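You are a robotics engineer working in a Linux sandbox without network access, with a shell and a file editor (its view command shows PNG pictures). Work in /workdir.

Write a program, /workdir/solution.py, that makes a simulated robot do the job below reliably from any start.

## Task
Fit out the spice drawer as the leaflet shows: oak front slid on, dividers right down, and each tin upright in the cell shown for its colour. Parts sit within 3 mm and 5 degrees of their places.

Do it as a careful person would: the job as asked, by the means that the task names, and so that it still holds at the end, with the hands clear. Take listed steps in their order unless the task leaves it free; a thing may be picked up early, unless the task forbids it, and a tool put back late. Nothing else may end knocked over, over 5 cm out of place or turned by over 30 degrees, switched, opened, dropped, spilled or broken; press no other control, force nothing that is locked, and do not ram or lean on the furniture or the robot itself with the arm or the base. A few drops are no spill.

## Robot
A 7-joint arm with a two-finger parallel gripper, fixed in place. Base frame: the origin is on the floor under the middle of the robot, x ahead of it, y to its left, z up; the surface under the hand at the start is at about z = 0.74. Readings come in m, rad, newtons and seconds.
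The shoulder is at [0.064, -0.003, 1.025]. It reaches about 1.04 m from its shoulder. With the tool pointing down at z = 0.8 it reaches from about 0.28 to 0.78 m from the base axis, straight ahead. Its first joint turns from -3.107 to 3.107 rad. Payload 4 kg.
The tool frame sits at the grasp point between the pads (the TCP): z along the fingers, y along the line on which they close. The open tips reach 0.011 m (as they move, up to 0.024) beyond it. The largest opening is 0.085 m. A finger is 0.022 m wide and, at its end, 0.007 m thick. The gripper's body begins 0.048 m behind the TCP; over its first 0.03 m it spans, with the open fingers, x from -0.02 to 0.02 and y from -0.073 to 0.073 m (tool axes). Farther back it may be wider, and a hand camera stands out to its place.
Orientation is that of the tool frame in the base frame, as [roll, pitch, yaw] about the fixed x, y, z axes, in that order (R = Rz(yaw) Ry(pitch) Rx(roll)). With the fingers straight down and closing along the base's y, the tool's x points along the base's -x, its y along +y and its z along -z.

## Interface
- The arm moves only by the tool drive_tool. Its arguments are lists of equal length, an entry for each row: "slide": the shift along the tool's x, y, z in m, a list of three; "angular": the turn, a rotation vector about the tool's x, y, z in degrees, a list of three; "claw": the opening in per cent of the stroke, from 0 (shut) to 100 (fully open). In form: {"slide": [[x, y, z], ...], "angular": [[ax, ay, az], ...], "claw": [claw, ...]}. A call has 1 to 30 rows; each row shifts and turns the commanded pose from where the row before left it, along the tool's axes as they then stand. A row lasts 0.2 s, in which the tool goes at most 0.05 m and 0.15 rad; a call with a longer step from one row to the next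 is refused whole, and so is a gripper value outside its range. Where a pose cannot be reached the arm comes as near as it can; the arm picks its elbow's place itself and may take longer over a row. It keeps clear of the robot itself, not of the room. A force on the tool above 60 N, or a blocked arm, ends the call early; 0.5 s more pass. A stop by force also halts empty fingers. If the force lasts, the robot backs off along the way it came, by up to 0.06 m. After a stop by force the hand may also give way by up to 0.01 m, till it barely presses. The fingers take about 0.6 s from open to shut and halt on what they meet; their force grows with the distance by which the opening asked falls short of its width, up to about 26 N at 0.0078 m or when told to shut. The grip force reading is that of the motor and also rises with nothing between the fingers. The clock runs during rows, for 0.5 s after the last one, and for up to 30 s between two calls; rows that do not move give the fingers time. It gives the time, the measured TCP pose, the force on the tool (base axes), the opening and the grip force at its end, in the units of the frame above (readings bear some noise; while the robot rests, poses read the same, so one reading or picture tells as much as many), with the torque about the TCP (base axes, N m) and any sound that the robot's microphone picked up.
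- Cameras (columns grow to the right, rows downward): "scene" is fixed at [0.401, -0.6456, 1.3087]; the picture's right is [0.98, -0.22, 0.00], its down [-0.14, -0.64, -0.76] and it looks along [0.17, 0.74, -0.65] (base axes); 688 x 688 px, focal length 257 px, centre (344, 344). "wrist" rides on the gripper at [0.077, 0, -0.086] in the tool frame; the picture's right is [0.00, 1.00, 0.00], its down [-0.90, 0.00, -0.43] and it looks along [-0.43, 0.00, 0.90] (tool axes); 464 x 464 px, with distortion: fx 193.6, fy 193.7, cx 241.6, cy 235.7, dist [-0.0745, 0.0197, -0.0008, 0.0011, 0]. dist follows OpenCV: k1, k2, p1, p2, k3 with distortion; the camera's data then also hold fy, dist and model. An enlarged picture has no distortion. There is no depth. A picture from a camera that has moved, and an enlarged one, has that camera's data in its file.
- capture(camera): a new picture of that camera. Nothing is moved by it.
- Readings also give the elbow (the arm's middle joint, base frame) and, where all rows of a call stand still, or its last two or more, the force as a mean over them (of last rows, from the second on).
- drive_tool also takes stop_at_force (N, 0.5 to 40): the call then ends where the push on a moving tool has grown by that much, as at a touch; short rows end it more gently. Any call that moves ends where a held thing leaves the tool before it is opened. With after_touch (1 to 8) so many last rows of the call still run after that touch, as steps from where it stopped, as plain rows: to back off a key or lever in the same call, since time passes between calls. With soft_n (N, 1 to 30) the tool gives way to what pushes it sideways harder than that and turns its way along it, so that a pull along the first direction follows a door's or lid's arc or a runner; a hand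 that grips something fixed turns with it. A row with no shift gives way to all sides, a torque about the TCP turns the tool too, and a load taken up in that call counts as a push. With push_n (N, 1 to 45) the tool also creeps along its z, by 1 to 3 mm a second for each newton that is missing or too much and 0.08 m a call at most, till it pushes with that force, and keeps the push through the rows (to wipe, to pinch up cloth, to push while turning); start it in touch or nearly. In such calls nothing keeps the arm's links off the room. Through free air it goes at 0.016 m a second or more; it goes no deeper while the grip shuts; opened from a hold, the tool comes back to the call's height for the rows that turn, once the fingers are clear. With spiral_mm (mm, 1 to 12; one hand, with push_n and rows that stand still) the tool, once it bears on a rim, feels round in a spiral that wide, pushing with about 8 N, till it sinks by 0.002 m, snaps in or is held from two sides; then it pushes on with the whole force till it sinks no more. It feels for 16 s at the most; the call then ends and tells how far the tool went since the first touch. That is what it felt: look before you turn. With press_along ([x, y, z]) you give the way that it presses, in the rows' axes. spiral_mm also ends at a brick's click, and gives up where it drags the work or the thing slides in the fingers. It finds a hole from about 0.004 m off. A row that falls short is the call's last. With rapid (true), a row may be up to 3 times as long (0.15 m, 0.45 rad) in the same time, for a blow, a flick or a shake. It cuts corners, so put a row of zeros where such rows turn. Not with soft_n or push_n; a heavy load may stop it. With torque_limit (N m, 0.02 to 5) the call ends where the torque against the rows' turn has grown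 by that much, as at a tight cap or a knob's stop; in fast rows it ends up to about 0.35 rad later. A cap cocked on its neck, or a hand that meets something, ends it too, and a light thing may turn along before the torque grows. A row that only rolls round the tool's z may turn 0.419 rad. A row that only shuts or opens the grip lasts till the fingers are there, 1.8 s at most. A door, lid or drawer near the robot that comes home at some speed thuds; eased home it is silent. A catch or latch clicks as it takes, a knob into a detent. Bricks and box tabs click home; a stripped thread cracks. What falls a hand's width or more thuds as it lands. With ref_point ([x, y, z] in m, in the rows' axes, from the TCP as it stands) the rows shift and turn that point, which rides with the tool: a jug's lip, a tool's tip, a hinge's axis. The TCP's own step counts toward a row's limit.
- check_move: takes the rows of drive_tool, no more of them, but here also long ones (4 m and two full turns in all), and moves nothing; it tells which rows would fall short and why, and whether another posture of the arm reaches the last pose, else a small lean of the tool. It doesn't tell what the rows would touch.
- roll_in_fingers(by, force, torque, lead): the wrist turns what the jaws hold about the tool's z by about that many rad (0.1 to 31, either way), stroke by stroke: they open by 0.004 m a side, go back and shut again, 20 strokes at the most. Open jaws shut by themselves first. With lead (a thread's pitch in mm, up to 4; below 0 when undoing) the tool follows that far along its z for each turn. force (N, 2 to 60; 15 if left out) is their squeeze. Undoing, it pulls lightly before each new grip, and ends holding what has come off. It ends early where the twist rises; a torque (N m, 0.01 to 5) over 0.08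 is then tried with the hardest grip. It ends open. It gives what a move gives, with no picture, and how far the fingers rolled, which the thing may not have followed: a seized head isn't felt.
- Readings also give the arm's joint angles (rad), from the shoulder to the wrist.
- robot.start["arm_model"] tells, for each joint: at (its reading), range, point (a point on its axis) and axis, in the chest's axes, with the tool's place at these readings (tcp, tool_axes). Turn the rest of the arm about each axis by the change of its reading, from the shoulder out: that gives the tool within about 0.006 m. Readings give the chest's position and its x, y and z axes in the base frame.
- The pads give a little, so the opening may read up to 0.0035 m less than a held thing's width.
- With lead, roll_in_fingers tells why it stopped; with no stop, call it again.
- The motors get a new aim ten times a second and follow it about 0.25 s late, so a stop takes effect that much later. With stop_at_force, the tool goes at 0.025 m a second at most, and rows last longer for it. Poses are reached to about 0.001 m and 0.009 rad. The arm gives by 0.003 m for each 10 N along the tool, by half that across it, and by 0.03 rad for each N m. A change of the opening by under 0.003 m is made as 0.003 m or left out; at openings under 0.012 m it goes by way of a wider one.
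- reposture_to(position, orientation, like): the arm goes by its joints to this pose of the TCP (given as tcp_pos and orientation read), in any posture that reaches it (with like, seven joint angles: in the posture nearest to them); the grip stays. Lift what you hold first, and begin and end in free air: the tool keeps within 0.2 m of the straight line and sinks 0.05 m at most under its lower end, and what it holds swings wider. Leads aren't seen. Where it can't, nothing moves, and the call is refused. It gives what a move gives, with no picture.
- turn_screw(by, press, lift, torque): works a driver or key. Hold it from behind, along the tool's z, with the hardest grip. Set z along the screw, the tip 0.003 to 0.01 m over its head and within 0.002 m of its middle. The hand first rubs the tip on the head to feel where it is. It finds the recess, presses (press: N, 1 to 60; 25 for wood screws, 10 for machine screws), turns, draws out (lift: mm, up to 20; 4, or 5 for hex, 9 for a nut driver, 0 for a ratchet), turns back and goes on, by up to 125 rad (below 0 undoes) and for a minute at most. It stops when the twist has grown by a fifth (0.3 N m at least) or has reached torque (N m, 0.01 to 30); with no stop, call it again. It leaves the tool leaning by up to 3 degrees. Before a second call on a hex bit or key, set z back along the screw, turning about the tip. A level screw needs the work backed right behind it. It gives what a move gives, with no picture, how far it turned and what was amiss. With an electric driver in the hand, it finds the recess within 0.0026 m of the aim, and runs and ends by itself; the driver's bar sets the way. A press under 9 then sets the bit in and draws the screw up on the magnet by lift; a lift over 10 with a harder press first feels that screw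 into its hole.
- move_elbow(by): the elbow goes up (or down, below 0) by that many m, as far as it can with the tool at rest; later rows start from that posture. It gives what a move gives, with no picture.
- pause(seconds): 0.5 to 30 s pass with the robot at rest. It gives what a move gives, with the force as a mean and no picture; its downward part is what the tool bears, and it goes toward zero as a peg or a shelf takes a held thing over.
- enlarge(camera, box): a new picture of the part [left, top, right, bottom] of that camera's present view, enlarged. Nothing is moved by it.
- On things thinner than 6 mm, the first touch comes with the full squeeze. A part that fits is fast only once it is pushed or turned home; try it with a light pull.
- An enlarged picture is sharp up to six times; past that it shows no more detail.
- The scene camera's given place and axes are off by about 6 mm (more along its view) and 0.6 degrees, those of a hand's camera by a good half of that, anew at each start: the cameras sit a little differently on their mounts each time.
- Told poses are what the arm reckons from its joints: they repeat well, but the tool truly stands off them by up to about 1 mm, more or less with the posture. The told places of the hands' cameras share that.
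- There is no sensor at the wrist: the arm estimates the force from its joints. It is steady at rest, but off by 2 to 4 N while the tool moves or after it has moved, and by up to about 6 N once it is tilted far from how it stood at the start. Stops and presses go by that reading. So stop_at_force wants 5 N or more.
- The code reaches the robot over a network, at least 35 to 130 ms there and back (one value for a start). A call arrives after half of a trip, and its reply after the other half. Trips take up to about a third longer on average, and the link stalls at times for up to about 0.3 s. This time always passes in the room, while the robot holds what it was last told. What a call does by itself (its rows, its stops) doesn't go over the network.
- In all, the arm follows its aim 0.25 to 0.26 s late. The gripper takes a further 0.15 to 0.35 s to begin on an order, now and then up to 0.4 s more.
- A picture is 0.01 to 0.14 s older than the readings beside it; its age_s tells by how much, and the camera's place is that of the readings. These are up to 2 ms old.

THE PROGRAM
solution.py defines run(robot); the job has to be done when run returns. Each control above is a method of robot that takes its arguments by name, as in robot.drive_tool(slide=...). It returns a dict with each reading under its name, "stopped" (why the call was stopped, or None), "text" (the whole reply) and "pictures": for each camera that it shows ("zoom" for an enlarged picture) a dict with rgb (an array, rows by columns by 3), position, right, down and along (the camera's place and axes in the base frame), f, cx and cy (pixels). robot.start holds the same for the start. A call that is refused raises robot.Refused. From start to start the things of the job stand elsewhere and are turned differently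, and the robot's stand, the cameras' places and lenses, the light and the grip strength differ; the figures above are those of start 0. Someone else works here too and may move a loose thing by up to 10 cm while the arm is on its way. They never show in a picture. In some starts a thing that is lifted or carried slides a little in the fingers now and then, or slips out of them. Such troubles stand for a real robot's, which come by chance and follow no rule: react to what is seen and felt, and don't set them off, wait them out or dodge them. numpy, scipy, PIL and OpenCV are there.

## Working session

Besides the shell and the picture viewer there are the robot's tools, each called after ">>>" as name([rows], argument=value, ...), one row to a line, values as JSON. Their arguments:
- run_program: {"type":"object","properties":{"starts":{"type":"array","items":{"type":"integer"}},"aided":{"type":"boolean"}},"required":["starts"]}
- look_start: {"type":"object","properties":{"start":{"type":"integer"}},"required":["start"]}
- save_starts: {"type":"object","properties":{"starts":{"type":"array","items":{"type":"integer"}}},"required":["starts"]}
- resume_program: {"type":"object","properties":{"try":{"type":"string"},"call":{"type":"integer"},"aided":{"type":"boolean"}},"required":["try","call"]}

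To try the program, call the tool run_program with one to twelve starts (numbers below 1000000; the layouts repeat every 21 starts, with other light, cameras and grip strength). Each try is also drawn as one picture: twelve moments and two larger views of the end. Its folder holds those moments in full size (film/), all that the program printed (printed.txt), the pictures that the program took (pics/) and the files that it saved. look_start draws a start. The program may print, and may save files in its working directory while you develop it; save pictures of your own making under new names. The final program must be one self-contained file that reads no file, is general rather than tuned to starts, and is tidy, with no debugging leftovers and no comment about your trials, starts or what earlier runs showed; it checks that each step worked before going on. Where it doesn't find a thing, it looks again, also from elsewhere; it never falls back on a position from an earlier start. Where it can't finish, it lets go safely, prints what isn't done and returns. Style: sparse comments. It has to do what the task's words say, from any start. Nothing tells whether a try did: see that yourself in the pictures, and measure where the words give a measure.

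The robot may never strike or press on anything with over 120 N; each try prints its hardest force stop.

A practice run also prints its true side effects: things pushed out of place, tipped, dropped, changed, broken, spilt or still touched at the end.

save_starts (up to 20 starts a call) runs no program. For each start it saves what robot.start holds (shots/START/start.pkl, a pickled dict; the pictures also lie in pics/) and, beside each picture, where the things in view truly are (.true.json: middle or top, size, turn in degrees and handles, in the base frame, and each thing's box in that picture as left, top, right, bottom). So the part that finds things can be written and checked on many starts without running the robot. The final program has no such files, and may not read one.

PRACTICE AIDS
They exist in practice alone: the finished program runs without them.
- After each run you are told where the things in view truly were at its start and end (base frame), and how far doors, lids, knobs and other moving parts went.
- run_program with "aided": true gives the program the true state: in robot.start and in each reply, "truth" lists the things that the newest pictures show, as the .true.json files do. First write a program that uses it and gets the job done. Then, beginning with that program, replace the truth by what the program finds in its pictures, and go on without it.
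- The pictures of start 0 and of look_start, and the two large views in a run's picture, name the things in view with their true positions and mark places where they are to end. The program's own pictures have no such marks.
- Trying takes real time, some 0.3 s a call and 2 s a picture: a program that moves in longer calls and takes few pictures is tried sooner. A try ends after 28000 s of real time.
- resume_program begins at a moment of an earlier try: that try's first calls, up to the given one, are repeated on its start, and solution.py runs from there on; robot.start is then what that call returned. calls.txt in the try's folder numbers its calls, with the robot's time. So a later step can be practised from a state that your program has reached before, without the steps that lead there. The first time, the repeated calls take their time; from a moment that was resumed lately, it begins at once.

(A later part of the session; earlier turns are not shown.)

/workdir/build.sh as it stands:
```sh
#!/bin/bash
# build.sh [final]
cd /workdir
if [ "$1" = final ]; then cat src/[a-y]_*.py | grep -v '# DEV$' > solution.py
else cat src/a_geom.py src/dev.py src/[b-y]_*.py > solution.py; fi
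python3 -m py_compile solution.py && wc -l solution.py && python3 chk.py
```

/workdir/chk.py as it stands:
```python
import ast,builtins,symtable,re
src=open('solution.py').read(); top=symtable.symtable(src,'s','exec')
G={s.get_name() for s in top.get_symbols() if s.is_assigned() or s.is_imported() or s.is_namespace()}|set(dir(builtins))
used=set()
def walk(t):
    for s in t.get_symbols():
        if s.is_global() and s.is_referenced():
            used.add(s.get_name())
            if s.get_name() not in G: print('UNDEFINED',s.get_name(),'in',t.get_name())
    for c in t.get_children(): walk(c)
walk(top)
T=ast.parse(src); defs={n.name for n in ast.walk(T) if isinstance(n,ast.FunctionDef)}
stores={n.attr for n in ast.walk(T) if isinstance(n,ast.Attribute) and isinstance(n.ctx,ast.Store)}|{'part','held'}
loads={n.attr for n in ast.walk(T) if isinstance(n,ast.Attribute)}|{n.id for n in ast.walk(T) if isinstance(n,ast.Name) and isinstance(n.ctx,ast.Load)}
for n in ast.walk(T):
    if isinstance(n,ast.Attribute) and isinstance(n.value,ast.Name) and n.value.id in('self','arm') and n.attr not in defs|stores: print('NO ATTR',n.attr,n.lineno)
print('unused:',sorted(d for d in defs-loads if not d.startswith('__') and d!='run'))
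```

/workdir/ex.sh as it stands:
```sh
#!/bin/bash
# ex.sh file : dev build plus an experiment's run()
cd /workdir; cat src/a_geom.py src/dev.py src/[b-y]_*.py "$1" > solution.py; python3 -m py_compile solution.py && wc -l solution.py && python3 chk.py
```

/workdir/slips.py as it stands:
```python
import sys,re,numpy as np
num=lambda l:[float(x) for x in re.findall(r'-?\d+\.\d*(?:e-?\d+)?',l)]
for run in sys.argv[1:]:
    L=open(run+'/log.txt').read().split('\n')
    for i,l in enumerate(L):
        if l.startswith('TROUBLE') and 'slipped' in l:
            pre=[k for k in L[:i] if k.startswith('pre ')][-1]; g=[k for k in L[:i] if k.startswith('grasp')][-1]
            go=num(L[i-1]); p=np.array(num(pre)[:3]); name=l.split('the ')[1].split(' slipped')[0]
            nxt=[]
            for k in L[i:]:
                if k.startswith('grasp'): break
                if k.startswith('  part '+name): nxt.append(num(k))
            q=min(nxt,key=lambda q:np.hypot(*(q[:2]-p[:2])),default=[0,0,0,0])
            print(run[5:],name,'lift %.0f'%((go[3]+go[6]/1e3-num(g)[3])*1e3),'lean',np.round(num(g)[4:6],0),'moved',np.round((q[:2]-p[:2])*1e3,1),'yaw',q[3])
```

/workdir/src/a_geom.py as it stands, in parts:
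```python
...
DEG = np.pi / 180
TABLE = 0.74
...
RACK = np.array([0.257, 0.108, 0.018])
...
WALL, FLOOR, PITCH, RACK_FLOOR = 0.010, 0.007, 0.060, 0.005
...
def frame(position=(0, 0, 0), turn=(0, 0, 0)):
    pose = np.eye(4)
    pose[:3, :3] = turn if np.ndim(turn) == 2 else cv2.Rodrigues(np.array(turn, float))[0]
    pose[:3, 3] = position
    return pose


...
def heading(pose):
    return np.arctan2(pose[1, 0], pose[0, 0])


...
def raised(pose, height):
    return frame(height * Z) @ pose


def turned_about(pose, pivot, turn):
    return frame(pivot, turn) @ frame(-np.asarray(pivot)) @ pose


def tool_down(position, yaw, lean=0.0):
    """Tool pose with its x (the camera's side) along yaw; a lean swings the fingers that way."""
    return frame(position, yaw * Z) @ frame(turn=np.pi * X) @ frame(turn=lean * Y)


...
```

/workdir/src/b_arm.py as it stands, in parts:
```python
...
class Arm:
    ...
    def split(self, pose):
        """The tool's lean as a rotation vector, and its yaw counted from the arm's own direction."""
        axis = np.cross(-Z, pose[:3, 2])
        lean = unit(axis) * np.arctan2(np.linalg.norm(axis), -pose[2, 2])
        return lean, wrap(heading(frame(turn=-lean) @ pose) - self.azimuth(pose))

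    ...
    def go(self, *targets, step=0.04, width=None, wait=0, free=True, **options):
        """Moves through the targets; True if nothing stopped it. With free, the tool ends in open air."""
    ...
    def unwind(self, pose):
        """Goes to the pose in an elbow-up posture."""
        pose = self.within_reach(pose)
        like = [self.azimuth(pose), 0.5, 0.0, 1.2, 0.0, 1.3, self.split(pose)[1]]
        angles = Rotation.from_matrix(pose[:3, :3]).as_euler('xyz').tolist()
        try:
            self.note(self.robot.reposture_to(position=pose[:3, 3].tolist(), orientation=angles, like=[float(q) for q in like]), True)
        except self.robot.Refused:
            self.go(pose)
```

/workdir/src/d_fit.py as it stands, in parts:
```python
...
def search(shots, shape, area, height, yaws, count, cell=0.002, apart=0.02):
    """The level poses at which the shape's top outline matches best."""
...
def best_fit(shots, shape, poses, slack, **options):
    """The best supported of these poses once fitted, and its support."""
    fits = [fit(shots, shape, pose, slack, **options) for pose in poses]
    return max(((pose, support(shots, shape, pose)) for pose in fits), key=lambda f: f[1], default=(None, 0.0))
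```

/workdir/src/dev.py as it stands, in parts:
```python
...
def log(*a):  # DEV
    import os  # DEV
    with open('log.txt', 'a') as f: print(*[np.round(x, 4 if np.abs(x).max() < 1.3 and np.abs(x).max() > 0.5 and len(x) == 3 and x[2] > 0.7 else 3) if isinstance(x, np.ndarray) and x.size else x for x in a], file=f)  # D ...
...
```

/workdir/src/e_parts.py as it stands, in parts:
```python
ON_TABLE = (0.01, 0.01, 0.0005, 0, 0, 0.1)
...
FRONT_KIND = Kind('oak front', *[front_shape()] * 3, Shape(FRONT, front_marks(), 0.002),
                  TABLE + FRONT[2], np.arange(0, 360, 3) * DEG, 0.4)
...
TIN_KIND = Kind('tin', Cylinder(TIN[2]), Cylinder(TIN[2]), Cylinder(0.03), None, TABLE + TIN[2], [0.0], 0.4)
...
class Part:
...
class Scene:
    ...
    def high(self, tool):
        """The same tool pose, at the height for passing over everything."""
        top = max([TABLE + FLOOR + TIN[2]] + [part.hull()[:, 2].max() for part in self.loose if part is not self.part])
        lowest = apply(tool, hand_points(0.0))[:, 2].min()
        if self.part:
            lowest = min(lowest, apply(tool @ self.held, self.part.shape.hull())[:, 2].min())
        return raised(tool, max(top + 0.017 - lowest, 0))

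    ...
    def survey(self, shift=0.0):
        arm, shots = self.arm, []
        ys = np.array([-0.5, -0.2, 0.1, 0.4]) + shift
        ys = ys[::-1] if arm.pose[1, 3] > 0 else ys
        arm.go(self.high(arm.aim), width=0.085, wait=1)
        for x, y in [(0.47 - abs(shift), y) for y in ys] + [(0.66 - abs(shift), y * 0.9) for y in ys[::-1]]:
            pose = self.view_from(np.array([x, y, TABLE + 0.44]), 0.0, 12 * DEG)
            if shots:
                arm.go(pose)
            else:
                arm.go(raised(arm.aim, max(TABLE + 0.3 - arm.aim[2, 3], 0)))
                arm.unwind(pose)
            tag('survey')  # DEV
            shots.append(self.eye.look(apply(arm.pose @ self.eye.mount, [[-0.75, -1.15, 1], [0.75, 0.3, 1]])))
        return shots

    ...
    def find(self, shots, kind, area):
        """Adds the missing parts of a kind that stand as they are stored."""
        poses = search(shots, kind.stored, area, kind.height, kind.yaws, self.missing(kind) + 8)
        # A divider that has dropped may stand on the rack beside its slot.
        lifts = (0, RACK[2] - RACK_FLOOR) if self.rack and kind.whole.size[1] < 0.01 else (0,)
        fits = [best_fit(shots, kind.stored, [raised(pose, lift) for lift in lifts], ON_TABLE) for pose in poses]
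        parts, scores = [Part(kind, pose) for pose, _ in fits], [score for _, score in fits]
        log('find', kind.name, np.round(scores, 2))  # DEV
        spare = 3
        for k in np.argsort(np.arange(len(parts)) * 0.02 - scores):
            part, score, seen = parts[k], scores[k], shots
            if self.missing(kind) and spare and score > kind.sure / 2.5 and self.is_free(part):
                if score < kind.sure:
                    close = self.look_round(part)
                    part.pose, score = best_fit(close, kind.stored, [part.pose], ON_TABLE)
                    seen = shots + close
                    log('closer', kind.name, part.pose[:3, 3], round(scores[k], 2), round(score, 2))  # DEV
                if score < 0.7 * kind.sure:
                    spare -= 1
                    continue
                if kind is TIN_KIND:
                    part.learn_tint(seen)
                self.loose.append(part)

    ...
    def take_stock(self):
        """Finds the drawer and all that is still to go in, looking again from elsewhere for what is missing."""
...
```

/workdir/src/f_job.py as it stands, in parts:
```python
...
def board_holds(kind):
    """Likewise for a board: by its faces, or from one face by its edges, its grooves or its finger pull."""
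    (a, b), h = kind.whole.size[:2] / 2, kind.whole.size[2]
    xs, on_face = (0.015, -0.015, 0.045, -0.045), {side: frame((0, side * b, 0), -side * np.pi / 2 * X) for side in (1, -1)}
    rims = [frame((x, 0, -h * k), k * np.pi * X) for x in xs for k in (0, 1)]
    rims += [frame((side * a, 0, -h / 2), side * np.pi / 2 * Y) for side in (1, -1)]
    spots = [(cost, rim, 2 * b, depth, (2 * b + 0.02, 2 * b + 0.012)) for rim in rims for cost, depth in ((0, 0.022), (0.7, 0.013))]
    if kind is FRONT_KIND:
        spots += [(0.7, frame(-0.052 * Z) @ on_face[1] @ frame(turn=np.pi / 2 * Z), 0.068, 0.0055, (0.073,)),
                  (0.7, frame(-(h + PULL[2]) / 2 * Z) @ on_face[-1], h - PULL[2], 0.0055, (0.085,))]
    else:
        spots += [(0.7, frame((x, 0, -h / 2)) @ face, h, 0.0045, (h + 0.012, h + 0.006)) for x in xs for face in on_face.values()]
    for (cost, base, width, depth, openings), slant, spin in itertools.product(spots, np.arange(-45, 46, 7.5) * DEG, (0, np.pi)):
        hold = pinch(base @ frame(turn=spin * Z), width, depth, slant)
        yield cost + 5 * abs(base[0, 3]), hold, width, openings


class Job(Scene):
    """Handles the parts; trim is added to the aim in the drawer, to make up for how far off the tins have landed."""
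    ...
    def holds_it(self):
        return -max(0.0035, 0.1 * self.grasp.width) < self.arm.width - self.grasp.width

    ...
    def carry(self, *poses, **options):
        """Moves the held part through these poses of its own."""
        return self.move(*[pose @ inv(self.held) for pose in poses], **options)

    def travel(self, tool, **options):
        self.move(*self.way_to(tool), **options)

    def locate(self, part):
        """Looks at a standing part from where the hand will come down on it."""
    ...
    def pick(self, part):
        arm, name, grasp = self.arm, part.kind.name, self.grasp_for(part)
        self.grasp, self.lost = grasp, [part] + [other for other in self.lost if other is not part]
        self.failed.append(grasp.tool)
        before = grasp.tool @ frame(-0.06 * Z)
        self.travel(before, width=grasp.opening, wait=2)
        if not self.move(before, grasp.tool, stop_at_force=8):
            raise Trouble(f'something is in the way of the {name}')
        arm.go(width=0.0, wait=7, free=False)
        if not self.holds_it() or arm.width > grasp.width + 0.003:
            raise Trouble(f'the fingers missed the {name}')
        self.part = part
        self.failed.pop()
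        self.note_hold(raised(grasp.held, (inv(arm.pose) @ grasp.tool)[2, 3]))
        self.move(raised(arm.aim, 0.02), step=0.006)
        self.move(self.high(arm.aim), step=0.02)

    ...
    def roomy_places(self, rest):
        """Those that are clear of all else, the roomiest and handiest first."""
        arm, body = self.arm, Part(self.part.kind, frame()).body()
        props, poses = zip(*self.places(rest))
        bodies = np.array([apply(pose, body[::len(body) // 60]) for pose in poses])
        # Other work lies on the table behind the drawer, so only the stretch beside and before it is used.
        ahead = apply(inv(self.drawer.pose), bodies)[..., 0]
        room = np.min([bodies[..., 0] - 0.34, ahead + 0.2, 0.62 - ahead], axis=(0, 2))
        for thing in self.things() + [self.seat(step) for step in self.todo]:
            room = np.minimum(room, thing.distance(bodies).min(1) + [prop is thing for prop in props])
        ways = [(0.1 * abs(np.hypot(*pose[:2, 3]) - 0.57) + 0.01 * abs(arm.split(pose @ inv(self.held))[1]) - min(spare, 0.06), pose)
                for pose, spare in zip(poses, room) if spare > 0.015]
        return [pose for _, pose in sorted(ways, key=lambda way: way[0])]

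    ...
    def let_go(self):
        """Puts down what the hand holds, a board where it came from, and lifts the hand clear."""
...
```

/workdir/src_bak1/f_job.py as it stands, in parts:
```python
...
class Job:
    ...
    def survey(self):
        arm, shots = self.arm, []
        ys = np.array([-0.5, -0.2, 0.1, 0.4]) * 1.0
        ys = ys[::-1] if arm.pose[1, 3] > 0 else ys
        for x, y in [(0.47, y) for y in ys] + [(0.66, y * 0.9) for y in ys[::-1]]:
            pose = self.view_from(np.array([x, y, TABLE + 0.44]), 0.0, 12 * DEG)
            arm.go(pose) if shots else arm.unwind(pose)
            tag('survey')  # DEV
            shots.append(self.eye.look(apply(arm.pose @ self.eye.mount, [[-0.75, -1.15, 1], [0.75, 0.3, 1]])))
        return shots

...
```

```bash
cd /workdir && grep -E '^   go|^==|TROUBLE' runs/024_start4/log.txt | sed -E 's/miss.*el/el/' | cut -c1-130 | sed -n 60,190p | grep -v '^==' ; python3 slips.py runs/0*_start* 2>&1 | cut -c1-200
```

```text
   go 125.2 [0.6031 0.3604 1.0797] el 1.32 q [ 0.5  0.8 -0.5  0.6  0.5  1.6 -0.8]  
   go 128.2 [0.6031 0.0904 1.0797] el 1.40 q [-0.1  0.5 -0.6  1.2  0.3  1.3 -0.4]  
   go 130.3 [ 0.6031 -0.1796  1.0797] el 1.38 q [-0.7  0.6 -0.6  1.1  0.3  1.3  0.1]  
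   go 132.7 [ 0.6031 -0.4496  1.0797] el 1.26 q [-0.8  1.  -0.5  0.3  0.3  1.7  0.7]  
   go 143.9 [ 0.7366 -0.0822  0.8837] el 1.22 q [-0.2  1.1 -0.1  0.6  0.1  1.5 -1.9]  
   go 148.5 [ 0.7696 -0.0624  0.8837] el 1.17 q [-0.1  1.2 -0.3  0.3  0.3  1.6 -0. ]  
   go 152.2 [ 0.7397 -0.0381  0.8837] el 1.21 q [-0.2  1.1 -0.6  0.6  0.5  1.5  1.7]  
   go 159.0 [ 0.6834 -0.061   0.8837] el 1.29 q [-0.   0.9  0.1  1.  -0.1  1.3 -1.8]  
   go 162.7 [ 0.7159 -0.0404  0.8837] el 1.25 q [-0.2  1.  -0.3  0.8  0.2  1.4 -0.1]  
   go 166.5 [ 0.6853 -0.0169  0.8837] el 1.26 q [-0.3  1.  -0.6  1.   0.5  1.3  1.6]  
   go 174.5 [ 0.7106 -0.1711  0.8837] el 1.24 q [-0.2  1.   0.1  0.7 -0.1  1.4 -1.7]  
   go 175.3 [ 0.7115 -0.1763  0.8837] el 1.24 q [-0.2  1.   0.2  0.7 -0.1  1.4 -1.8]  
   go 179.0 [ 0.747  -0.1614  0.8837] el 1.17 q [-0.2  1.2 -0.1  0.3  0.1  1.6 -0. ]  
   go 182.8 [ 0.7208 -0.1331  0.8837] el 1.23 q [-0.3  1.1 -0.4  0.7  0.3  1.4  1.8]  
   go 219.3 [ 0.7308 -0.0821  0.8907] el 1.24 q [-0.   1.   0.3  0.7 -0.2  1.5 -1.8]  
   go 223.1 [ 0.7638 -0.0622  0.8907] el 1.17 q [-0.1  1.2  0.   0.3 -0.   1.7  0. ]  
   go 226.9 [ 0.7339 -0.038   0.8907] el 1.23 q [-0.1  1.1 -0.2  0.6  0.2  1.5  1.8]  
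   go 263.7 [ 0.6348 -0.1573  0.8839] el 1.30 q [-0.   0.9  0.5  1.2 -0.4  1.2 -1.5]  
   go 264.5 [ 0.6315 -0.1613  0.8837] el 1.30 q [-0.   0.9  0.6  1.2 -0.5  1.2 -1.6]  
   go 268.2 [ 0.6672 -0.1469  0.8837] el 1.29 q [-0.2  0.9  0.1  1.  -0.1  1.3  0.1]  
   go 271.9 [ 0.6415 -0.1182  0.8837] el 1.31 q [-0.4  0.8 -0.3  1.2  0.3  1.2  1.7]  
   go 308.6 [ 0.6781 -0.1707  0.9619] el 1.28 q [-0.1  0.9  0.5  0.8 -0.4  1.5 -1.7]  
   go 312.4 [ 0.7137 -0.156   0.9619] el 1.24 q [-0.2  1.   0.2  0.5 -0.1  1.7  0. ]  
   go 316.1 [ 0.6877 -0.1275  0.9619] el 1.29 q [-0.2  0.9 -0.1  0.7  0.1  1.5  1.8]  
   go 352.4 [ 0.7237 -0.0262  0.8837] el 1.24 q [ 0.1  1.   0.5  0.8 -0.4  1.4 -1.7]  
   go 356.2 [ 0.755  -0.0037  0.8837] el 1.20 q [ 0.   1.1  0.2  0.5 -0.2  1.5  0.1]  
   go 359.9 [0.7232 0.018  0.8837] el 1.25 q [ 0.   1.  -0.1  0.8  0.1  1.4  1.9]  
   go 396.6 [ 0.7151 -0.1642  0.8841] el 1.22 q [-0.1  1.1  0.6  0.7 -0.5  1.5 -1.5]  
   go 397.6 [ 0.7146 -0.1764  0.8842] el 1.22 q [-0.1  1.1  0.6  0.7 -0.6  1.5 -1.7]  
   go 401.3 [ 0.7501 -0.1615  0.8842] el 1.17 q [-0.2  1.2  0.4  0.3 -0.3  1.7  0.1]  
   go 405.1 [ 0.7239 -0.1332  0.8842] el 1.23 q [-0.2  1.   0.1  0.7 -0.1  1.4  1.9]  
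   go 409.6 [ 0.724  -0.1332  0.8839] el 1.23 q [-0.2  1.1  0.1  0.7 -0.1  1.4  1.9]  
   go 411.1 [ 0.724  -0.1331  1.04  ] el 1.26 q [-0.2  1.   0.1  0.3 -0.1  1.8  1.9]  
   go 418.1 [ 0.2931 -0.3196  1.0797] el 1.44 q [-1.2  0.1 -0.1  1.6 -0.2  1.3  1.1]  
   go 421.4 [ 0.2931 -0.0196  1.0797] el 1.42 q [-0.5 -0.4 -0.2  2.  -0.1  1.3  0.3]  
   go 424.0 [0.2931 0.2804 1.0797] el 1.43 q [-1.  -0.2 -1.7  1.7 -0.1  1.3 -0.7]  
   go 426.6 [0.4831 0.2524 1.0797] el 1.40 q [-1.9 -0.5 -2.1  1.4 -0.4  1.3 -0.2]  
   go 429.5 [ 0.4831 -0.0176  1.0797] el 1.43 q [-2.4 -0.3 -2.   1.6 -0.3  1.2  0.4]  
   go 432.4 [ 0.4831 -0.2876  1.0797] el 1.32 q [-3.1 -0.8 -1.5  1.3 -1.   1.7  1.3]  
   go 433.2 [ 0.4831 -0.5576  1.0797] el 1.32 q [-3.1 -0.8 -1.5  1.3 -1.   1.7  1.3]  
   go 440.0 [ 0.711  -0.1767  0.8837] el 1.14 q [-3.1 -1.3 -1.4  0.9 -1.4  1.8 -0.9]  
   go 440.9 [ 0.7465 -0.1618  0.8837] el 1.15 q [-3.1 -1.3 -1.5  0.9 -1.4  1.8 -0.8]  
   go 447.5 [ 0.7204 -0.1335  0.8837] el 1.14 q [-3.1 -1.3 -1.6  0.7 -1.4  1.8  2.1]  
   go 454.2 [ 0.7175 -0.026   0.8837] el 1.13 q [-2.9 -1.3 -1.5  0.8 -1.4  1.8 -1.4]  
   go 457.9 [ 0.7488 -0.0036  0.8837] el 1.13 q [-3.  -1.3 -1.6  0.5 -1.4  1.8  0.3]  
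   go 461.8 [0.717  0.0181 0.8837] el 1.14 q [-2.8 -1.3 -1.6  0.8 -1.4  1.8  2.4]  
   go 498.5 [ 0.6806 -0.1589  0.957 ] el 1.18 q [-3.1 -1.2 -1.6  0.8 -1.3  1.9 -1.1]  
   go 500.4 [ 0.7137 -0.156   0.9619] el 1.18 q [-3.1 -1.2 -1.6  0.7 -1.3  1.9 -0.6]  
   go 505.8 [ 0.6877 -0.1275  0.9619] el 1.21 q [-3.  -1.1 -1.7  0.7 -1.1  1.8  2.3]  
   go 527.4 [ 0.7046 -0.0975  0.8749] el 1.15 q [-3.1 -1.2 -1.5  0.9 -1.6  1.9  2.5]  
TROUBLE 527.4 the arm did not get where it was sent
   go 529.4 [ 0.6924 -0.1172  0.9352] el 1.15 q [-3.1 -1.2 -1.5  0.9 -1.6  1.9  2.5]  
   go 530.5 [ 0.6924 -0.1172  0.9352] el 1.15 q [-3.1 -1.2 -1.5  0.9 -1.6  1.9  2.5]  
   go 532.1 [ 0.6924 -0.1173  0.9352] el 1.15 q [-3.1 -1.2 -1.5  0.9 -1.6  1.9  2.5]  
   go 532.9 [ 0.6924 -0.1173  1.04  ] el 1.16 q [-3.1 -1.2 -1.5  0.9 -1.6  1.9  2.5]  
   go 545.8 [ 0.4131 -0.1996  1.0797] el 1.44 q [-0.5  0.1  0.1  1.7 -0.1  1.2  0.7]  
   go 548.2 [0.4131 0.1004 1.0797] el 1.45 q [-0.1  0.  -0.4  1.8  0.1  1.2 -0.4]  
   go 550.7 [0.4131 0.4004 1.0797] el 1.40 q [ 0.6  0.5 -0.6  1.2  0.4  1.4 -1.2]  
   go 552.5 [0.6031 0.3604 1.0797] el 1.32 q [ 0.5  0.8 -0.5  0.6  0.5  1.6 -0.8]  
   go 555.4 [0.6031 0.0904 1.0797] el 1.40 q [-0.1  0.5 -0.6  1.2  0.3  1.3 -0.4]  
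   go 557.5 [ 0.6031 -0.1796  1.0797] el 1.38 q [-0.7  0.6 -0.6  1.1  0.3  1.4  0.2]  
   go 560.1 [ 0.6031 -0.4496  1.0797] el 1.26 q [-0.8  1.  -0.5  0.3  0.3  1.7  0.7]  
   go 570.4 [ 0.7367 -0.0818  0.8837] el 1.22 q [-0.2  1.1 -0.1  0.6  0.1  1.5 -1.9]  
   go 574.1 [ 0.7697 -0.062   0.8837] el 1.17 q [-0.1  1.2 -0.3  0.3  0.3  1.6 -0. ]  
   go 578.6 [ 0.7398 -0.0377  0.8837] el 1.21 q [-0.2  1.1 -0.5  0.6  0.5  1.5  1.7]  
   go 585.4 [ 0.6835 -0.0612  0.8837] el 1.29 q [-0.   0.9  0.1  1.  -0.1  1.3 -1.8]  
   go 589.8 [ 0.716  -0.0405  0.8837] el 1.25 q [-0.1  1.  -0.3  0.8  0.2  1.4 -0.1]  
   go 593.5 [ 0.6854 -0.017   0.8837] el 1.26 q [-0.3  1.  -0.6  1.   0.5  1.3  1.6]  
   go 600.3 [ 0.6321 -0.1328  0.8837] el 1.32 q [-0.1  0.8  0.2  1.2 -0.2  1.2 -1.6]  
   go 601.1 [ 0.6303 -0.1366  0.8837] el 1.32 q [-0.1  0.8  0.3  1.2 -0.2  1.2 -1.8]  
   go 604.9 [ 0.6653 -0.1205  0.8837] el 1.29 q [-0.3  0.9 -0.2  1.   0.1  1.2 -0.1]  
Traceback (most recent call last):
  File "/workdir/slips.py", line 4, in <module>
    L=open(run+'/log.txt').read().split('\n')
      ~~~~^^^^^^^^^^^^^^^^
FileNotFoundError: [Errno 2] No such file or directory: 'runs/002_start1/log.txt'
```

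```bash
cd /workdir && python3 slips.py $(ls -d runs/0*_start* | while read d; do [ -f $d/log.txt ] && echo $d; done) 2>&1 | cut -c1-200; echo; grep -h TROUBLE runs/01[5-9]*/log.txt runs/020*/log.txt | cut -d' ' -f3- | sort | uniq -c | sort -rn; python3 - <<'EOF'
import glob,re
import numpy as np
for f in sorted(glob.glob('runs/0[12]*_start*/log.txt')):
    Q=[]
    for l in open(f):
        m=re.search(r' q \[([^\]]*)\]',l)
        if m: Q.append([float(x) for x in m.group(1).split()])
    Q=np.array(Q)
    if len(Q) and np.abs(Q[:,2]).max()>1.2: print(f,np.abs(Q[:,2]).max(),Q[:,1].min(), (np.abs(Q[:,2])>1.2).sum())
EOF
```

```text
013_start0 short lift 94 lean [-85.  -0.] moved [-715.9   88.4] yaw 0
017_start3 tin lift 88 lean [0. 0.] moved [  8.3 -10.6] yaw 0.0
017_start3 tin lift 90 lean [0. 0.] moved [86.3 13. ] yaw 0.0
020_start44 short divider lift 21 lean [-0. -0.] moved [-0.3 -0.8] yaw 89.9
020_start48 oak front lift 110 lean [-8. -9.] moved [-795.3  246.4] yaw 0
020_start52 tin lift 61 lean [0. 0.] moved [-0.2 -1.4] yaw 0.0
020_start53 oak front lift 21 lean [-0.  0.] moved [ 4.  -1.6] yaw 61.2

      5 the short divider 4 is not to be found
      5 the paprika tin is not to be found
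      4 the tin is no longer where it was
      3 the tin slipped out of the fingers
      2 the oak front slipped out of the fingers
      2 the oak front is not to be found
      1 the short divider slipped out of the fingers
      1 the short divider 4 is not in its place
runs/021_start1/log.txt 1.5 -0.0 1
runs/021_start6/log.txt 1.5 -0.7 3
runs/021_start7/log.txt 1.6 0.0 2
runs/021_start8/log.txt 1.3 0.0 1
runs/022_start10/log.txt 1.3 -0.0 1
runs/022_start2/log.txt 1.4 -0.3 3
runs/023_start2/log.txt 1.3 0.0 1
runs/023_start6/log.txt 1.4 -0.7 2
runs/024_start0/log.txt 1.5 -0.0 1
runs/024_start3/log.txt 1.3 0.0 2
runs/024_start4/log.txt 2.1 -1.7 131
runs/024_start7/log.txt 1.6 -0.0 4
```

```bash
cd /workdir && awk '/made on purpose/{f=1} f' runs/024_start1/log.txt | grep -v -E '^   shot|^==' | awk '/^grasp/{g=1} g' | cut -c1-230 | sed -E 's/ el .* q \[[^]]*\]//' | head -75
```

```text
grasp long divider 0.57 [0.7923 0.0239 0.7859] yaw 85 lean [-0.284 -2.986  0.   ] 0.006 0.022 pad [ 0.     0.    -3.079]
   go 176.6 [ 0.7855 -0.0521  0.8829] miss [ 0.559 -0.23  -1.186] [ 0.171 -0.152  0.158] F [-0.4 -0.9  0. ] w 0.0805  
pre [0.7934 0.0239 0.7889] moved [ 0.373  0.005 -0.103] 0.03 support 0.65
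grasp long divider 0.58 [0.7926 0.0239 0.7858] yaw 85 lean [-0.283 -2.987  0.   ] 0.006 0.022 pad [ 0.     0.    -3.079]
   go 178.6 [0.7895 0.0242 0.8736] miss [ 0.398  0.077 -0.24 ] [ 0.025 -0.227  0.292] F [-0.5 -0.6 -0.1] w 0.0216  
   go 182.7 [0.7926 0.0239 0.7858] miss [-0.328 -0.127 -0.208] [-0.071 -0.103 -0.216] F [0.4 0.3 0.9] w 0.0216 <long  [ 0.  -3.3 18.4] h45 t8> 
   go 185.1 [0.7926 0.0239 0.7858] miss [0.213 0.089 0.318] [-0.005 -0.09  -0.189] F [-1.3  0.9  0.2] w 0.0059 <long  [ 0.1  0.2 19.1] h44 t3> 
   go 186.6 [0.7926 0.0239 0.8058] miss [1.113 0.189 0.418] [-0.062 -0.09  -0.189] F [0.1 0.2 0.1] w 0.0059 <long  [ 0.1  0.3 19.2] h44 t3> 
   go 188.2 [0.7914 0.0239 0.8904] miss [0.658 0.507 0.161] [ 0.118 -0.136 -0.055] F [-0.3 -1.2  0.3] w 0.0059 <long  [-0.2  0.4 18.7] h45 t5> 
hold [ 0.081 -0.326 -0.008] [-0.     0.002 -0.106] 0.56
   go 193.9 [ 0.5686 -0.0096  0.8904] miss [ 0.482 -0.394 -0.663] [-0.091 -0.002 -0.138] F [ 0.1 -0.3  0.7] w 0.0059 <long  [-0.   0.1 18.7] h44 t0> 
   go 195.9 [ 0.5686 -0.0096  0.8542] miss [ 0.282 -0.094  0.288] [-0.091 -0.116 -0.138] F [0.9 0.  1.2] w 0.0059 <long  [-0.7 -0.1 19.5] h44 t0> 
hold [0.09  0.012 0.007] [ 0.    -0.001  0.095] 0.48
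drawer now [0.004 0.223 0.   ] [ 0.    -0.     0.004] 0.82
   go 202.8 [ 0.5688 -0.0084  0.8381] miss [0.1723 0.0785 0.7109] [-0.091 -0.116  0.286] F [ 1.2 -0.3 -1.2] w 0.0059 <long  [-0.3 -0.  18.8] h44 t0> 
   go 209.2 [ 0.57   -0.0084  0.8342] miss [ 0.172 -0.223  2.295] [-0.206 -0.116  0.286] F [-0.7 -2.5  1.2] w 0.0059 <long  [-0.6  0.1 19.5] h45 t0> 
   go 212.3 [ 0.5688 -0.0095  0.7842] miss [0.97  0.12  4.095] [ 0.034 -0.001  0.287] F [0.7 0.4 4.6] w 0.0059 <long  [-0.4  0.8 19.3] h44 t0> 
lower left 0.1
   go 214.5 [ 0.5688 -0.0095  0.7842] miss [0.57  0.22  2.595] [ 0.034 -0.001  0.287] F [1.4 0.5 2.1] w 0.02 <long  [-0.3  0.4 17.8] h44 t0> 
   go 215.7 [ 0.5688 -0.0095  0.8192] miss [-0.129  0.019  2.595] [-0.023 -0.001  0.172] F [ 0.1 -0.2 -1.5] w 0.02 <long  [-0.5 -0.3 52.8] h44 t0> 
   go 217.3 [ 0.5685 -0.0097  0.8447] miss [0.485 0.391 2.017] [-0.023 -0.     0.161] F [-0.1 -0.4 -0.1] w 0.0  
   go 219.6 [ 0.5685 -0.0097  0.8097] miss [0.485 0.291 4.717] [0.091 0.    0.161] F [-0.1 -0.2  8. ] w 0.0 <long  [-0.4 -0.9 45.4] h44 t1> 
press left -0.3
   go 220.3 [ 0.5685 -0.0097  0.8297] miss [-0.015  0.391  1.717] [-0.023 -0.     0.275] F [ 1.1 -0.6  0.1] w 0.0  
   go 221.9 [0.5687 0.0666 0.8749] miss [0.344 0.205 1.924] [-0.092  0.286  0.236] F [ 0.9 -0.5  1.4] w 0.0697  
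drawer now [-1.383  1.589  0.   ] [-0.    -0.    -0.115] 0.76
inspect long divider [-0.203 -0.71 ] 0.62
grasp short divider 0.0 [0.72   0.1047 0.7927] yaw 84 lean [ 0.  0. -0.] 0.006 0.022 pad [0.    0.    3.921]
   go 228.6 [0.7124 0.0288 0.8827] miss [ 0.33  -0.141  1.505] [ 0.091 -0.115 -0.117] F [-0.9 -0.1 -0.2] w 0.0799  
pre [0.7261 0.1035 0.7888] moved [ 6.102 -1.229 -0.036] 0.36 support 0.84
grasp short divider 0.55 [0.7261 0.1035 0.7927] yaw 85 lean [ 0.  0. -0.] 0.006 0.022 pad [0.    0.    3.921]
   go 230.5 [0.7261 0.1035 0.8732] miss [-0.1337 -0.1126  1.1491] [ 0.091 -0.    -0.044] F [-0.1 -0.7  0.4] w 0.022  
   go 234.3 [0.7261 0.1035 0.7927] miss [ 0.1663 -0.3126  1.1965] [ 0.091 -0.    -0.044] F [0.8 0.4 1.3] w 0.022 <short [ 0.8 -0.3 26.9] h44 t0> 
   go 236.7 [0.7262 0.1035 0.7929] miss [-0.055 -0.274  1.447] [ 0.08   0.115 -0.038] F [0.1 0.8 2.2] w 0.0059 <short [ 0.7 -0.1 27.3] h44 t0> 
   go 238.1 [0.7262 0.1035 0.8129] miss [0.1455 0.2265 0.847 ] [ 0.08  -0.    -0.038] F [-0.8 -0.7 -1.2] w 0.0059 <short [ 0.3 -0.3 26.7] h45 t0> 
   go 239.6 [0.7262 0.1035 0.8987] miss [-0.1727 -0.0018  1.0299] [ 0.07  -0.    -0.033] F [-0.2  0.7  0. ] w 0.0059 <short [ 0.5 -0.  26.7] h44 t0> 
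hold [-0.375 -0.252 -0.002] [-0.     0.001 -0.056] 0.73
   go 242.8 [0.5705 0.0819 0.8987] miss [-0.012 -0.246  0.229] [-0.034 -0.115 -0.196] F [ 0.1 -0.1 -0.8] w 0.0059 <short [ 0.6 -0.3 26.9] h45 t0> 
   go 244.8 [0.5705 0.0819 0.8625] miss [-0.112 -0.546  0.28 ] [-0.034 -0.172 -0.196] F [-0.7  0.9  0.8] w 0.0059 <short [ 0.7 -0.6 26.8] h45 t0> 
hold [-0.208 -0.05   0.002] [ 0.    -0.002 -0.002] 0.61
drawer now [ 0.137 -0.095 -0.   ] [ 0.    -0.    -0.021] 0.71
   go 251.7 [0.5695 0.0819 0.8464] miss [ 0.1839 -0.0601  1.2987] [-0.034 -0.17  -0.215] F [ 0.3 -0.6 -0.3] w 0.0059 <short [ 0.4 -0.2 26.7] h45 t0> 
   go 258.1 [0.5695 0.0831 0.8425] miss [ 0.483 -1.36   2.183] [-0.206 -0.17  -0.1  ] F [ 0.8 -1.1  0.3] w 0.0059 <short [ 0.1 -0.4 27.7] h45 t0> 
   go 259.9 [0.5707 0.0819 0.8195] miss [ 0.143 -0.059  2.283] [ 0.091 -0.285 -0.214] F [-0.7  1.   2.1] w 0.0059 <short [ 0.3 -0.2 27.8] h45 t0> 
lower left -1.7
   go 262.0 [0.5707 0.0819 0.8195] miss [ 0.143 -0.059  2.283] [ 0.091 -0.285 -0.214] F [0.1 0.4 1.8] w 0.02 <short [ 0.5 -0.1 52.8] h44 t0> 
   go 263.4 [0.5707 0.0819 0.8545] miss [ 0.742 -0.759  2.783] [ 0.091 -0.228 -0.215] F [ 0.1 -0.4 -0.5] w 0.02  
   go 265.0 [0.5701 0.0816 0.8549] miss [0.725 0.442 2.635] [ 0.091 -0.229 -0.272] F [ 0.3 -0.9  0.1] w 0.0  
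   go 267.6 [0.5701 0.0816 0.8097] miss [ 0.525 -0.258  4.717] [ 0.091 -0.229 -0.158] F [-1.6  0.2  7.2] w 0.0 <short [ 0.6 -0.6 45.4] h44 t0> 
press left -0.3
   go 268.3 [0.5701 0.0816 0.8297] miss [-0.0747 -0.358   0.9167] [ 0.091 -0.    -0.273] F [ 0.8  0.1 -0.9] w 0.0  
   go 270.1 [0.4938 0.0818 0.8749] miss [ 0.211 -0.074  1.324] [ 0.091 -0.    -0.005] F [1.  0.6 0.4] w 0.0697  
drawer now [-0.437  0.72   0.   ] [ 0.     0.    -0.117] 0.72
inspect short divider 1 [-0.444 -0.251] 0.73
grasp short divider 0.0 [0.7577 0.1013 0.7927] yaw 84 lean [ 0.  0. -0.] 0.006 0.022 pad [0.    0.    3.921]
   go 274.3 [0.75   0.0254 0.8826] miss [0.258 0.098 1.666] [ 0.091 -0.115  0.018] F [-0.7 -0.1  0.3] w 0.0796  
pre [0.7688 0.0999 0.7887] moved [11.17  -1.386 -0.049] 0.42 support 0.81
grasp short divider 0.0 [0.7688 0.0999 0.7926] yaw 85 lean [ 0.  0. -0.] 0.006 0.022 pad [0.    0.    3.921]
   go 276.1 [0.7688 0.0999 0.8733] miss [ 0.1539 -0.5202  1.15  ] [-0.208  0.025  0.33 ] F [1.4 0.8 0.3] w 0.0223  
   go 280.0 [0.7688 0.0999 0.7926] miss [0.1539 0.1798 0.8699] [-0.206  0.115 -0.131] F [-0.4  0.3  0.8] w 0.0223 <short [-0.5 -4.1 26.5] h44 t8> 
   go 282.4 [0.7689 0.0999 0.7927] miss [ 0.8346 -0.3426  0.9612] [-0.18   0.1   -0.115] F [ 0.5 -0.3  0.5] w 0.0059 <short [ 0.4  0.2 26.7] h44 t1> 
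   go 283.7 [0.7689 0.0999 0.8127] miss [ 0.135 -0.543 -0.139] [ 0.06  -0.014 -0.   ] F [ 0.1 -0.5 -0.7] w 0.0059 <short [ 0.6 -0.  26.6] h44 t0> 
   go 285.3 [0.7673 0.0996 0.8981] miss [ 0.226 -0.148  0.274] [ 0.289 -0.039 -0.166] F [ 0.9 -0.1 -0.3] w 0.0059 <short [ 0.4  0.7 26.4] h45 t2> 
hold [-0.499 -0.264  0.   ] [-0.    -0.003 -0.07 ] 0.73
   go 288.4 [0.5713 0.0223 0.8981] miss [0.0891 0.7419 0.7613] [-0.023  0.175  0.024] F [-0.7  0.4  0.3] w 0.0059 <short [ 0.5 -0.  26.9] h44 t0> 
   go 290.4 [0.5713 0.0223 0.862 ] miss [-0.411  0.442  0.112] [-0.023  0.117 -0.09 ] F [-0.9  0.2  0.8] w 0.0059 <short [ 0.  -0.3 27.1] h44 t0> 
hold [ 0.074 -0.076 -0.005] [-0.     0.001 -0.014] 0.65
drawer now [-0.006 -0.079 -0.   ] [0.    0.    0.022] 0.66
   go 297.3 [0.57   0.0223 0.8459] miss [ 0.095  -0.244   1.2231] [-0.023  0.116 -0.055] F [0.6 0.1 0.2] w 0.0059 <short [ 0.8  0.1 27.1] h44 t0> 
   go 303.7 [0.57   0.0235 0.842 ] miss [ 0.492 -0.644  2.907] [-0.206  0.231  0.06 ] F [ 0.8 -1.2  0. ] w 0.0059 <short [ 0.4 -0.2 26.9] h44 t0> 
   go 305.5 [0.5711 0.0223 0.819 ] miss [-0.346  0.559  2.007] [-0.091  0.002 -0.055] F [ 1.2 -0.8  1.1] w 0.0059 <short [ 0.2 -0.1 27. ] h44 t0> 
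lower left -2.0
   go 307.6 [0.5711 0.0223 0.819 ] miss [0.254 0.459 2.407] [-0.091  0.116 -0.055] F [ 0.6 -0.3  1.1] w 0.02 <short [ 0.5 -0.3 52.4] h44 t0> 
   go 308.8 [0.5711 0.0223 0.854 ] miss [0.053 0.059 2.307] [-0.091  0.116 -0.055] F [-0.4 -0.4 -0.8] w 0.02  
   go 310.4 [0.5707 0.022  0.8543] miss [0.479 0.399 2.019] [-0.091  0.115 -0.139] F [-0.4 -0.3 -0.9] w 0.0  
```

```bash
cd /workdir && grep -B7 'fingers missed' runs/024_start7/log.txt runs/024_start3/log.txt | cut -c1-260 | sed -E 's/ el .* q \[[^]]*\]//'; grep -A8 '^grasp short divider 6.89 \[0.7651' runs/024_start7/log.txt | cut -c1-260 | sed -E 's/ el .* q \[[^]]*\]//'
```

```text
runs/024_start7/log.txt-   shot 45 after short divider 3
runs/024_start7/log.txt-drawer now [-1.227 -0.122 -0.   ] [-0.    -0.     0.034] 0.62
runs/024_start7/log.txt-inspect short divider 3 [-0.303 -0.144] 0.72
runs/024_start7/log.txt-grasp short divider 6.89 [0.7508 0.034  0.7834] yaw 84 lean [37.32  -3.665  0.   ] 0.044 0.055999999999999994 pad [  7.872 -22.419 -22.   ]
runs/024_start7/log.txt-   go 357.3 [ 0.7472 -0.0024  0.8754] miss [ 0.298 -0.329  1.82 ] [-0.028 -0.028 -0.232] F [ 2.  -1.5 -2.2] w 0.0564  
runs/024_start7/log.txt-   go 362.1 [0.7508 0.034  0.7834] miss [ 0.0276 -0.2802  1.2813] [-0.063 -0.028 -0.186] F [ 1.2 -2.7 -0.4] w 0.0564 <short [-21.3   1.   13.6] h6 t90> 
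runs/024_start7/log.txt-   go 363.9 [0.7508 0.0339 0.7836] miss [0.524 0.155 6.021] [-0.037  0.09   0.2  ] F [-0.5 -1.4 -0.4] w 0.0 <short [-23.4  15.6  18. ] h6 t90> stopped in row 1: the held thing left the tool
runs/024_start7/log.txt:TROUBLE 363.9 the fingers missed the short divider
--
runs/024_start3/log.txt-   shot 48 after short divider 3
runs/024_start3/log.txt-drawer now [ 0.824 -0.235 -0.   ] [-0.    0.    0.06] 0.73
runs/024_start3/log.txt-inspect short divider 3 [-0.052  0.161] 0.68
runs/024_start3/log.txt-grasp short divider 12.16 [0.7052 0.1472 0.7868] yaw 83 lean [ -9.363 -22.073   0.   ] 0.044 0.049999999999999996 pad [-16.528 -21.458 -22.   ]
runs/024_start3/log.txt-   go 389.4 [0.6828 0.1568 0.8756] miss [-0.074  0.144  2.034] [ 0.02  -0.143  0.029] F [ 1.6 -0.4  1.9] w 0.0501  
runs/024_start3/log.txt-   go 393.8 [0.7052 0.1472 0.7868] miss [-0.221  0.365  2.57 ] [ 0.02  -0.143  0.029] F [2.4 1.3 3. ] w 0.0504 <short [-11.4   1.1  33.1] h6 t90> 
runs/024_start3/log.txt-   go 396.4 [0.7052 0.1473 0.7872] miss [ 0.107 -0.781  1.849] [ 0.189 -0.019  0.07 ] F [2.6 0.8 0.2] w 0.0 <short [-12.8  13.2  37.9] h6 t90> 
runs/024_start3/log.txt:TROUBLE 396.4 the fingers missed the short divider
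grasp short divider 6.89 [0.7651 0.0342 0.7834] yaw 84 lean [37.305 -3.823  0.   ] 0.044 0.055999999999999994 pad [ -7.872  22.419 -22.   ]
   go 465.6 [ 0.7614 -0.0021  0.8755] miss [ 0.424 -0.561 -0.559] [0.227 0.086 0.121] F [-0.2 -2.3 -1.5] w 0.056  
   go 470.4 [0.7651 0.0342 0.7834] miss [-0.6    0.703 -1.019] [0.227 0.086 0.121] F [-0.3 -1.8 -2.1] w 0.056 <short [-20.1   0.5  11.5] h6 t90> 
   go 472.8 [0.765  0.0343 0.7833] miss [-0.525  0.015 -0.591] [0.199 0.076 0.106] F [-0.2 -1.9 -2.1] w 0.044 <short [-19.9  -0.6  12.1] h6 t90> 
   go 474.2 [0.765  0.0343 0.8033] miss [-0.325 -0.185 -0.191] [0.199 0.076 0.106] F [-0.1 -2.2 -1.6] w 0.044 <short [-19.3   0.2  11.8] h6 t90> 
   go 475.6 [0.765  0.0343 0.8755] miss [-0.484 -0.762 -0.265] [-0.01   0.009  0.184] F [ 2.1 -2.3 -1.5] w 0.044 <short [-19.7   0.5  11.6] h6 t90> 
aside [ 0.4332 -0.2985  0.8004] 90.0 lean (array([ 0.6901, -0.3984,  0.    ]), np.float64(-1.3636811840929923))
   go 482.9 [ 0.4028 -0.3073  0.904 ] miss [-0.566  1.054 -1.176] [-0.105  0.166 -0.136] F [ 0.6 -1.6 -1.3] w 0.044 <short [-19.9   0.2  11.4] h121 t90> 
   go 487.6 [ 0.4028 -0.3073  0.8029] miss [-0.966  0.654 -1.163] [-0.04  -0.006 -0.016] F [-2.4 -2.2 -1. ] w 0.044 <short [-19.7  -0.4  11.1] h121 t90> 
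```

```bash
cd /workdir && awk '/no longer where/{f=1} f' runs/024_start1/log.txt | grep -E '^find|^closer|^near|TROUBLE|part short|^pre ' | cut -c1-200; cat off.py | head -60
```

```text
TROUBLE 319.8 the short divider is no longer where it was
find tin [0.75 0.57 0.51 0.65 0.65 0.64 0.41 0.63 0.54 0.2  0.44 0.16 0.13 0.17 0.16 0.09 0.12 0.16]
find oak front [0.66 0.1  0.12 0.17 0.21 0.12 0.08 0.2  0.21]
find short divider [0.55 0.47 0.5  0.44 0.45 0.26 0.17 0.16 0.29 0.36]
closer short divider [ 0.7608 -0.0507  0.7888] 0.55 0.38
near short divider [ 0.7119 -0.0381  0.7609] 65 91 support 0.66 square 0.65 0.83
near short divider [ 0.7118 -0.0382  0.7605] 65 89 support 0.64 square 0.61 0.85
near short divider [ 0.7606 -0.0516  0.7685] 84 2 support 0.39 square 0.28 0.1
near short divider [ 0.7555 -0.0504  0.7672] 84 13 support 0.49 square 0.25 0.05
near short divider [ 0.7574 -0.0505  0.7674] 84 7 support 0.50 square 0.26 0.25
near short divider [ 0.7566 -0.0506  0.7668] 84 10 support 0.49 square 0.19 0.11
find short divider [0.55 0.4  0.45 0.46 0.43 0.24 0.21 0.24 0.23]
closer short divider [ 0.7603 -0.0508  0.789 ] 0.55 0.41
near short divider [ 0.7564 -0.051   0.7674] 84 10 support 0.48 square 0.24 0.18
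near short divider [ 0.7553 -0.0506  0.7672] 84 13 support 0.46 square 0.20 0.03
  part short divider [ 0.7318 -0.0475  0.761 ] 64.7 90 
near short divider [ 0.4144 -0.2333  0.8   ] -153 90 support 0.55 square 0.14 0.52
near short divider [ 0.4821 -0.4557  0.7621] 2 0 support 0.58 square 0.58 0.46
pre [ 0.4818 -0.4561  0.784 ] moved [-0.354 -0.293 -0.006] 0.01 support 0.77
TROUBLE 756.4 the short divider 4 is not to be found
find tin [0.73 0.52 0.57 0.67 0.65 0.65 0.41 0.6  0.54 0.47 0.19 0.18 0.13 0.17 0.18 0.12 0.29 0.08]
find oak front [0.67 0.11 0.1  0.15 0.21 0.18 0.09 0.09 0.12]
find short divider [0.55 0.5  0.36 0.44 0.44 0.25 0.25 0.16 0.53]
closer short divider [ 0.7603 -0.0509  0.789 ] 0.55 0.42
  part short divider [ 0.7603 -0.0509  0.789 ] 84.5 0 
pre [ 0.7604 -0.0512  0.789 ] moved [ 0.028 -0.317 -0.044] 0.06 support 0.73
"""offline helpers: rebuild Shots from a run folder"""
import pickle,glob,json,sys,re,time,types,os
import numpy as np,cv2
from PIL import Image
exec(''.join(open(f).read() for f in ['src/a_geom.py']+sorted(glob.glob('src/[b-y]_*.py'))))
np.set_printoptions(precision=4,suppress=True,linewidth=220)
def log(*a): pass
def tag(*a): pass
def load(run,useoff=False,tags=None,ns=None):
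    R=[];f=open(run+'/shots.pkl','rb')
    while 1:
        try:R.append(pickle.load(f))
        except EOFError:break
    fs=[p for p in sorted(glob.glob(run+'/pics/*zoom.png'),key=lambda p:int(os.path.basename(p).split('_')[0]))]
    fs=fs[len(fs)-len(R):]
    eye=types.SimpleNamespace(mount=R[0]['mount'],offset=R[-1]['offset'].copy() if useoff else np.eye(4))
    out=[]
    for r,p in zip(R,fs):
        if tags and not any(r['tag'].startswith(t) for t in tags): continue
        if ns and r['n'] not in ns: continue
        r['rgb']=np.array(Image.open(p).convert('RGB')); s=Shot(r,eye,r['width']); s.tag=r['tag']; s.n=r['n']; s.path=p; s.rec=r; out.append(s)
    return out,eye
def truth(start):
    T={}
    for c in('scene','wrist'):
        for t in json.load(open(f'shots/{start%21}/pics/000_{c}.true.json'))['things']: T[t['name'],tuple(t['centre'])]=t
    return list(T.values())
def startno(run): return int(re.search(r'start(\d+)',run)[1])
def overlay(s,items,sc=1,mask=True):
    im=cv2.resize(s.rgb.astype(np.uint8),None,fx=sc,fy=sc,interpolation=cv2.INTER_CUBIC)
    if mask:
        cs,_=cv2.findContours(cv2.resize(s.free,None,fx=sc,fy=sc),cv2.RETR_LIST,cv2.CHAIN_APPROX_SIMPLE); cv2.drawContours(im,cs,-1,(0,255,255),1)
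    for shape,pose in items:
        for u in project_edges(s,shape,pose)[2]: cv2.circle(im,(int((u[0]+.5)*sc),int((u[1]+.5)*sc)),1,(0,0,255),-1 )
    cv2.putText(im,f'{s.n} {s.tag}',(3,14),0,.5,(0,255,255),1)
    return im
def mont(ims,cols,out='m.png',sz=None):
    if sz: ims=[cv2.resize(i,(sz,sz),interpolation=cv2.INTER_AREA) for i in ims]
    ims=list(ims)
    while len(ims)%cols: ims.append(ims[0]*0)
    Image.fromarray(np.vstack([np.hstack(ims[i:i+cols]) for i in range(0,len(ims),cols)])).save(out)
```

```bash
cd /workdir && cp -r src src_bak4 && python3 - <<'EOF'
import re
def sub(f,a,b):
    s=open(f).read(); assert s.count(a)==1,(f,a,s.count(a)); open(f,'w').write(s.replace(a,b))
E,F,B='src/e_parts.py','src/f_job.py','src/b_arm.py'
sub(E,"[(0.47 - abs(shift), y) for y in ys]","[(0.47, y) for y in ys]")
sub(E,"""            if shots:
                arm.go(pose)
            else:
                arm.go(raised(arm.aim, max(TABLE + 0.3 - arm.aim[2, 3], 0)))
                arm.unwind(pose)
""","""            (arm.go if shots else arm.unwind)(pose)
""")
sub(B,'''        """Goes to the pose in an elbow-up posture."""
''','''        """Rises well above the table and goes to the pose in an elbow-up posture."""
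        self.go(raised(self.aim, max(TABLE + 0.3 - self.aim[2, 3], 0)))
''')
sub(F,"""    def travel(self, tool, **options):
""","""    def travel(self, tool, **options):
        if abs(self.arm.joints[2]) > 1.3 and not self.part:
            self.arm.unwind(tool_down((0.5, 0, TABLE + 0.3), 0.0))
""")
sub(E,"""        # A divider that has dropped may stand on the rack beside its slot.
        lifts = (0, RACK[2] - RACK_FLOOR) if self.rack and kind.whole.size[1] < 0.01 else (0,)
        fits = [best_fit(shots, kind.stored, [raised(pose, lift) for lift in lifts], ON_TABLE) for pose in poses]
        parts, scores = [Part(kind, pose) for pose, _ in fits], [score for _, score in fits]
""","""        stances = [frame()]
        if self.rack and kind.whole.size[1] < 0.01:
            # A divider that has dropped may lean in its slot, or stand on the rack beside it.
            stances += [frame(turn=8 * DEG * X), frame(turn=-8 * DEG * X), frame((RACK[2] - RACK_FLOOR) * Z)]

        def standing(shots, pose):
            pose, score = best_fit(shots, kind.stored, [raised(pose, kind.height - pose[2, 3]) @ s for s in stances], ON_TABLE)
            return frame(pose[:3, 3], heading(pose) * Z), score

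        fits = [standing(shots, pose) for pose in poses]
        parts, scores = [Part(kind, pose) for pose, _ in fits], [score for _, score in fits]
""")
sub(E,"part.pose, score = best_fit(close, kind.stored, [part.pose], ON_TABLE)","part.pose, score = standing(close, part.pose)")
sub(F,"        arm.go(width=0.0, wait=7, free=False)\n        if not self.holds_it()","        arm.go(raised(arm.aim, grasp.tool[2, 3] - arm.pose[2, 3]), width=0.0, wait=7, free=False)\n        if not self.holds_it()")
sub(F,"face, h, 0.0045,","face, h, 0.0055,")
sub(F,"0.62 - ahead","0.53 - ahead")
EOF
grep -n "raised(arm.aim, grasp.tool" src/f_job.py; ./build.sh; cat dev/e4.py | head -0
```

```text
170:        arm.go(raised(arm.aim, grasp.tool[2, 3] - arm.pose[2, 3]), width=0.0, wait=7, free=False)
1564 solution.py
unused: []
```

```bash
cd /workdir && cat > dev/e9.py <<'EOF'


def spill(job, tin, rng, lean):
    """Dev: lifts a tin and lets it go leaning, a little above the table."""
    arm = job.arm
    job.locate(tin); job.pick(tin)
    base = raised(tin.pose, rng.uniform(0.02, 0.06))
    axis = arm.aim[:3, 1] * rng.choice([-1, 1])
    job.carry(turned_about(base, base[:3, 3] - 0.04 * Z, axis * lean))
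    arm.go(width=0.07, wait=6, free=False)
    job.part, arm.load = None, np.zeros(3)
    arm.go(arm.aim @ frame(-0.04 * Z), step=0.02); arm.go(job.high(arm.aim))


def run(robot):
    job = Job(robot); arm = job.arm
    job.take_stock()
    rng = np.random.default_rng(int(abs(robot.start['tcp_pos'][0]) * 1e4) + 1)
    tins = [t for t in job.loose if t.kind is TIN_KIND]
    for k in rng.permutation(10)[:2]:
        try: spill(job, tins[k], rng, 33 * DEG)
        except Trouble as e: log('mess', e); job.let_go()
    log('TROUBLE (made on purpose)', arm.t)
    job.review = lambda: None
    orig = job.fit_part
    def fit_part(step):
        if step.kind is not FRONT_KIND: raise KeyboardInterrupt
        orig(step)
    job.fit_part = fit_part
    try: job.run()
    except KeyboardInterrupt: pass
EOF
./ex.sh dev/e9.py
```

```text
1595 solution.py
unused: []
```

```bash
cd /workdir && tail -30 solution.py | head -12 && ls runs | tail -3
```

```text
def spill(job, tin, rng, lean):
    """Dev: lifts a tin and lets it go leaning, a little above the table."""
    arm = job.arm
    job.locate(tin); job.pick(tin)
    base = raised(tin.pose, rng.uniform(0.02, 0.06))
    axis = arm.aim[:3, 1] * rng.choice([-1, 1])
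    job.carry(turned_about(base, base[:3, 3] - 0.04 * Z, axis * lean))
    arm.go(width=0.07, wait=6, free=False)
    job.part, arm.load = None, np.zeros(3)
    arm.go(arm.aim @ frame(-0.04 * Z), step=0.02); arm.go(job.high(arm.aim))

024_start4
024_start5
024_start7
```

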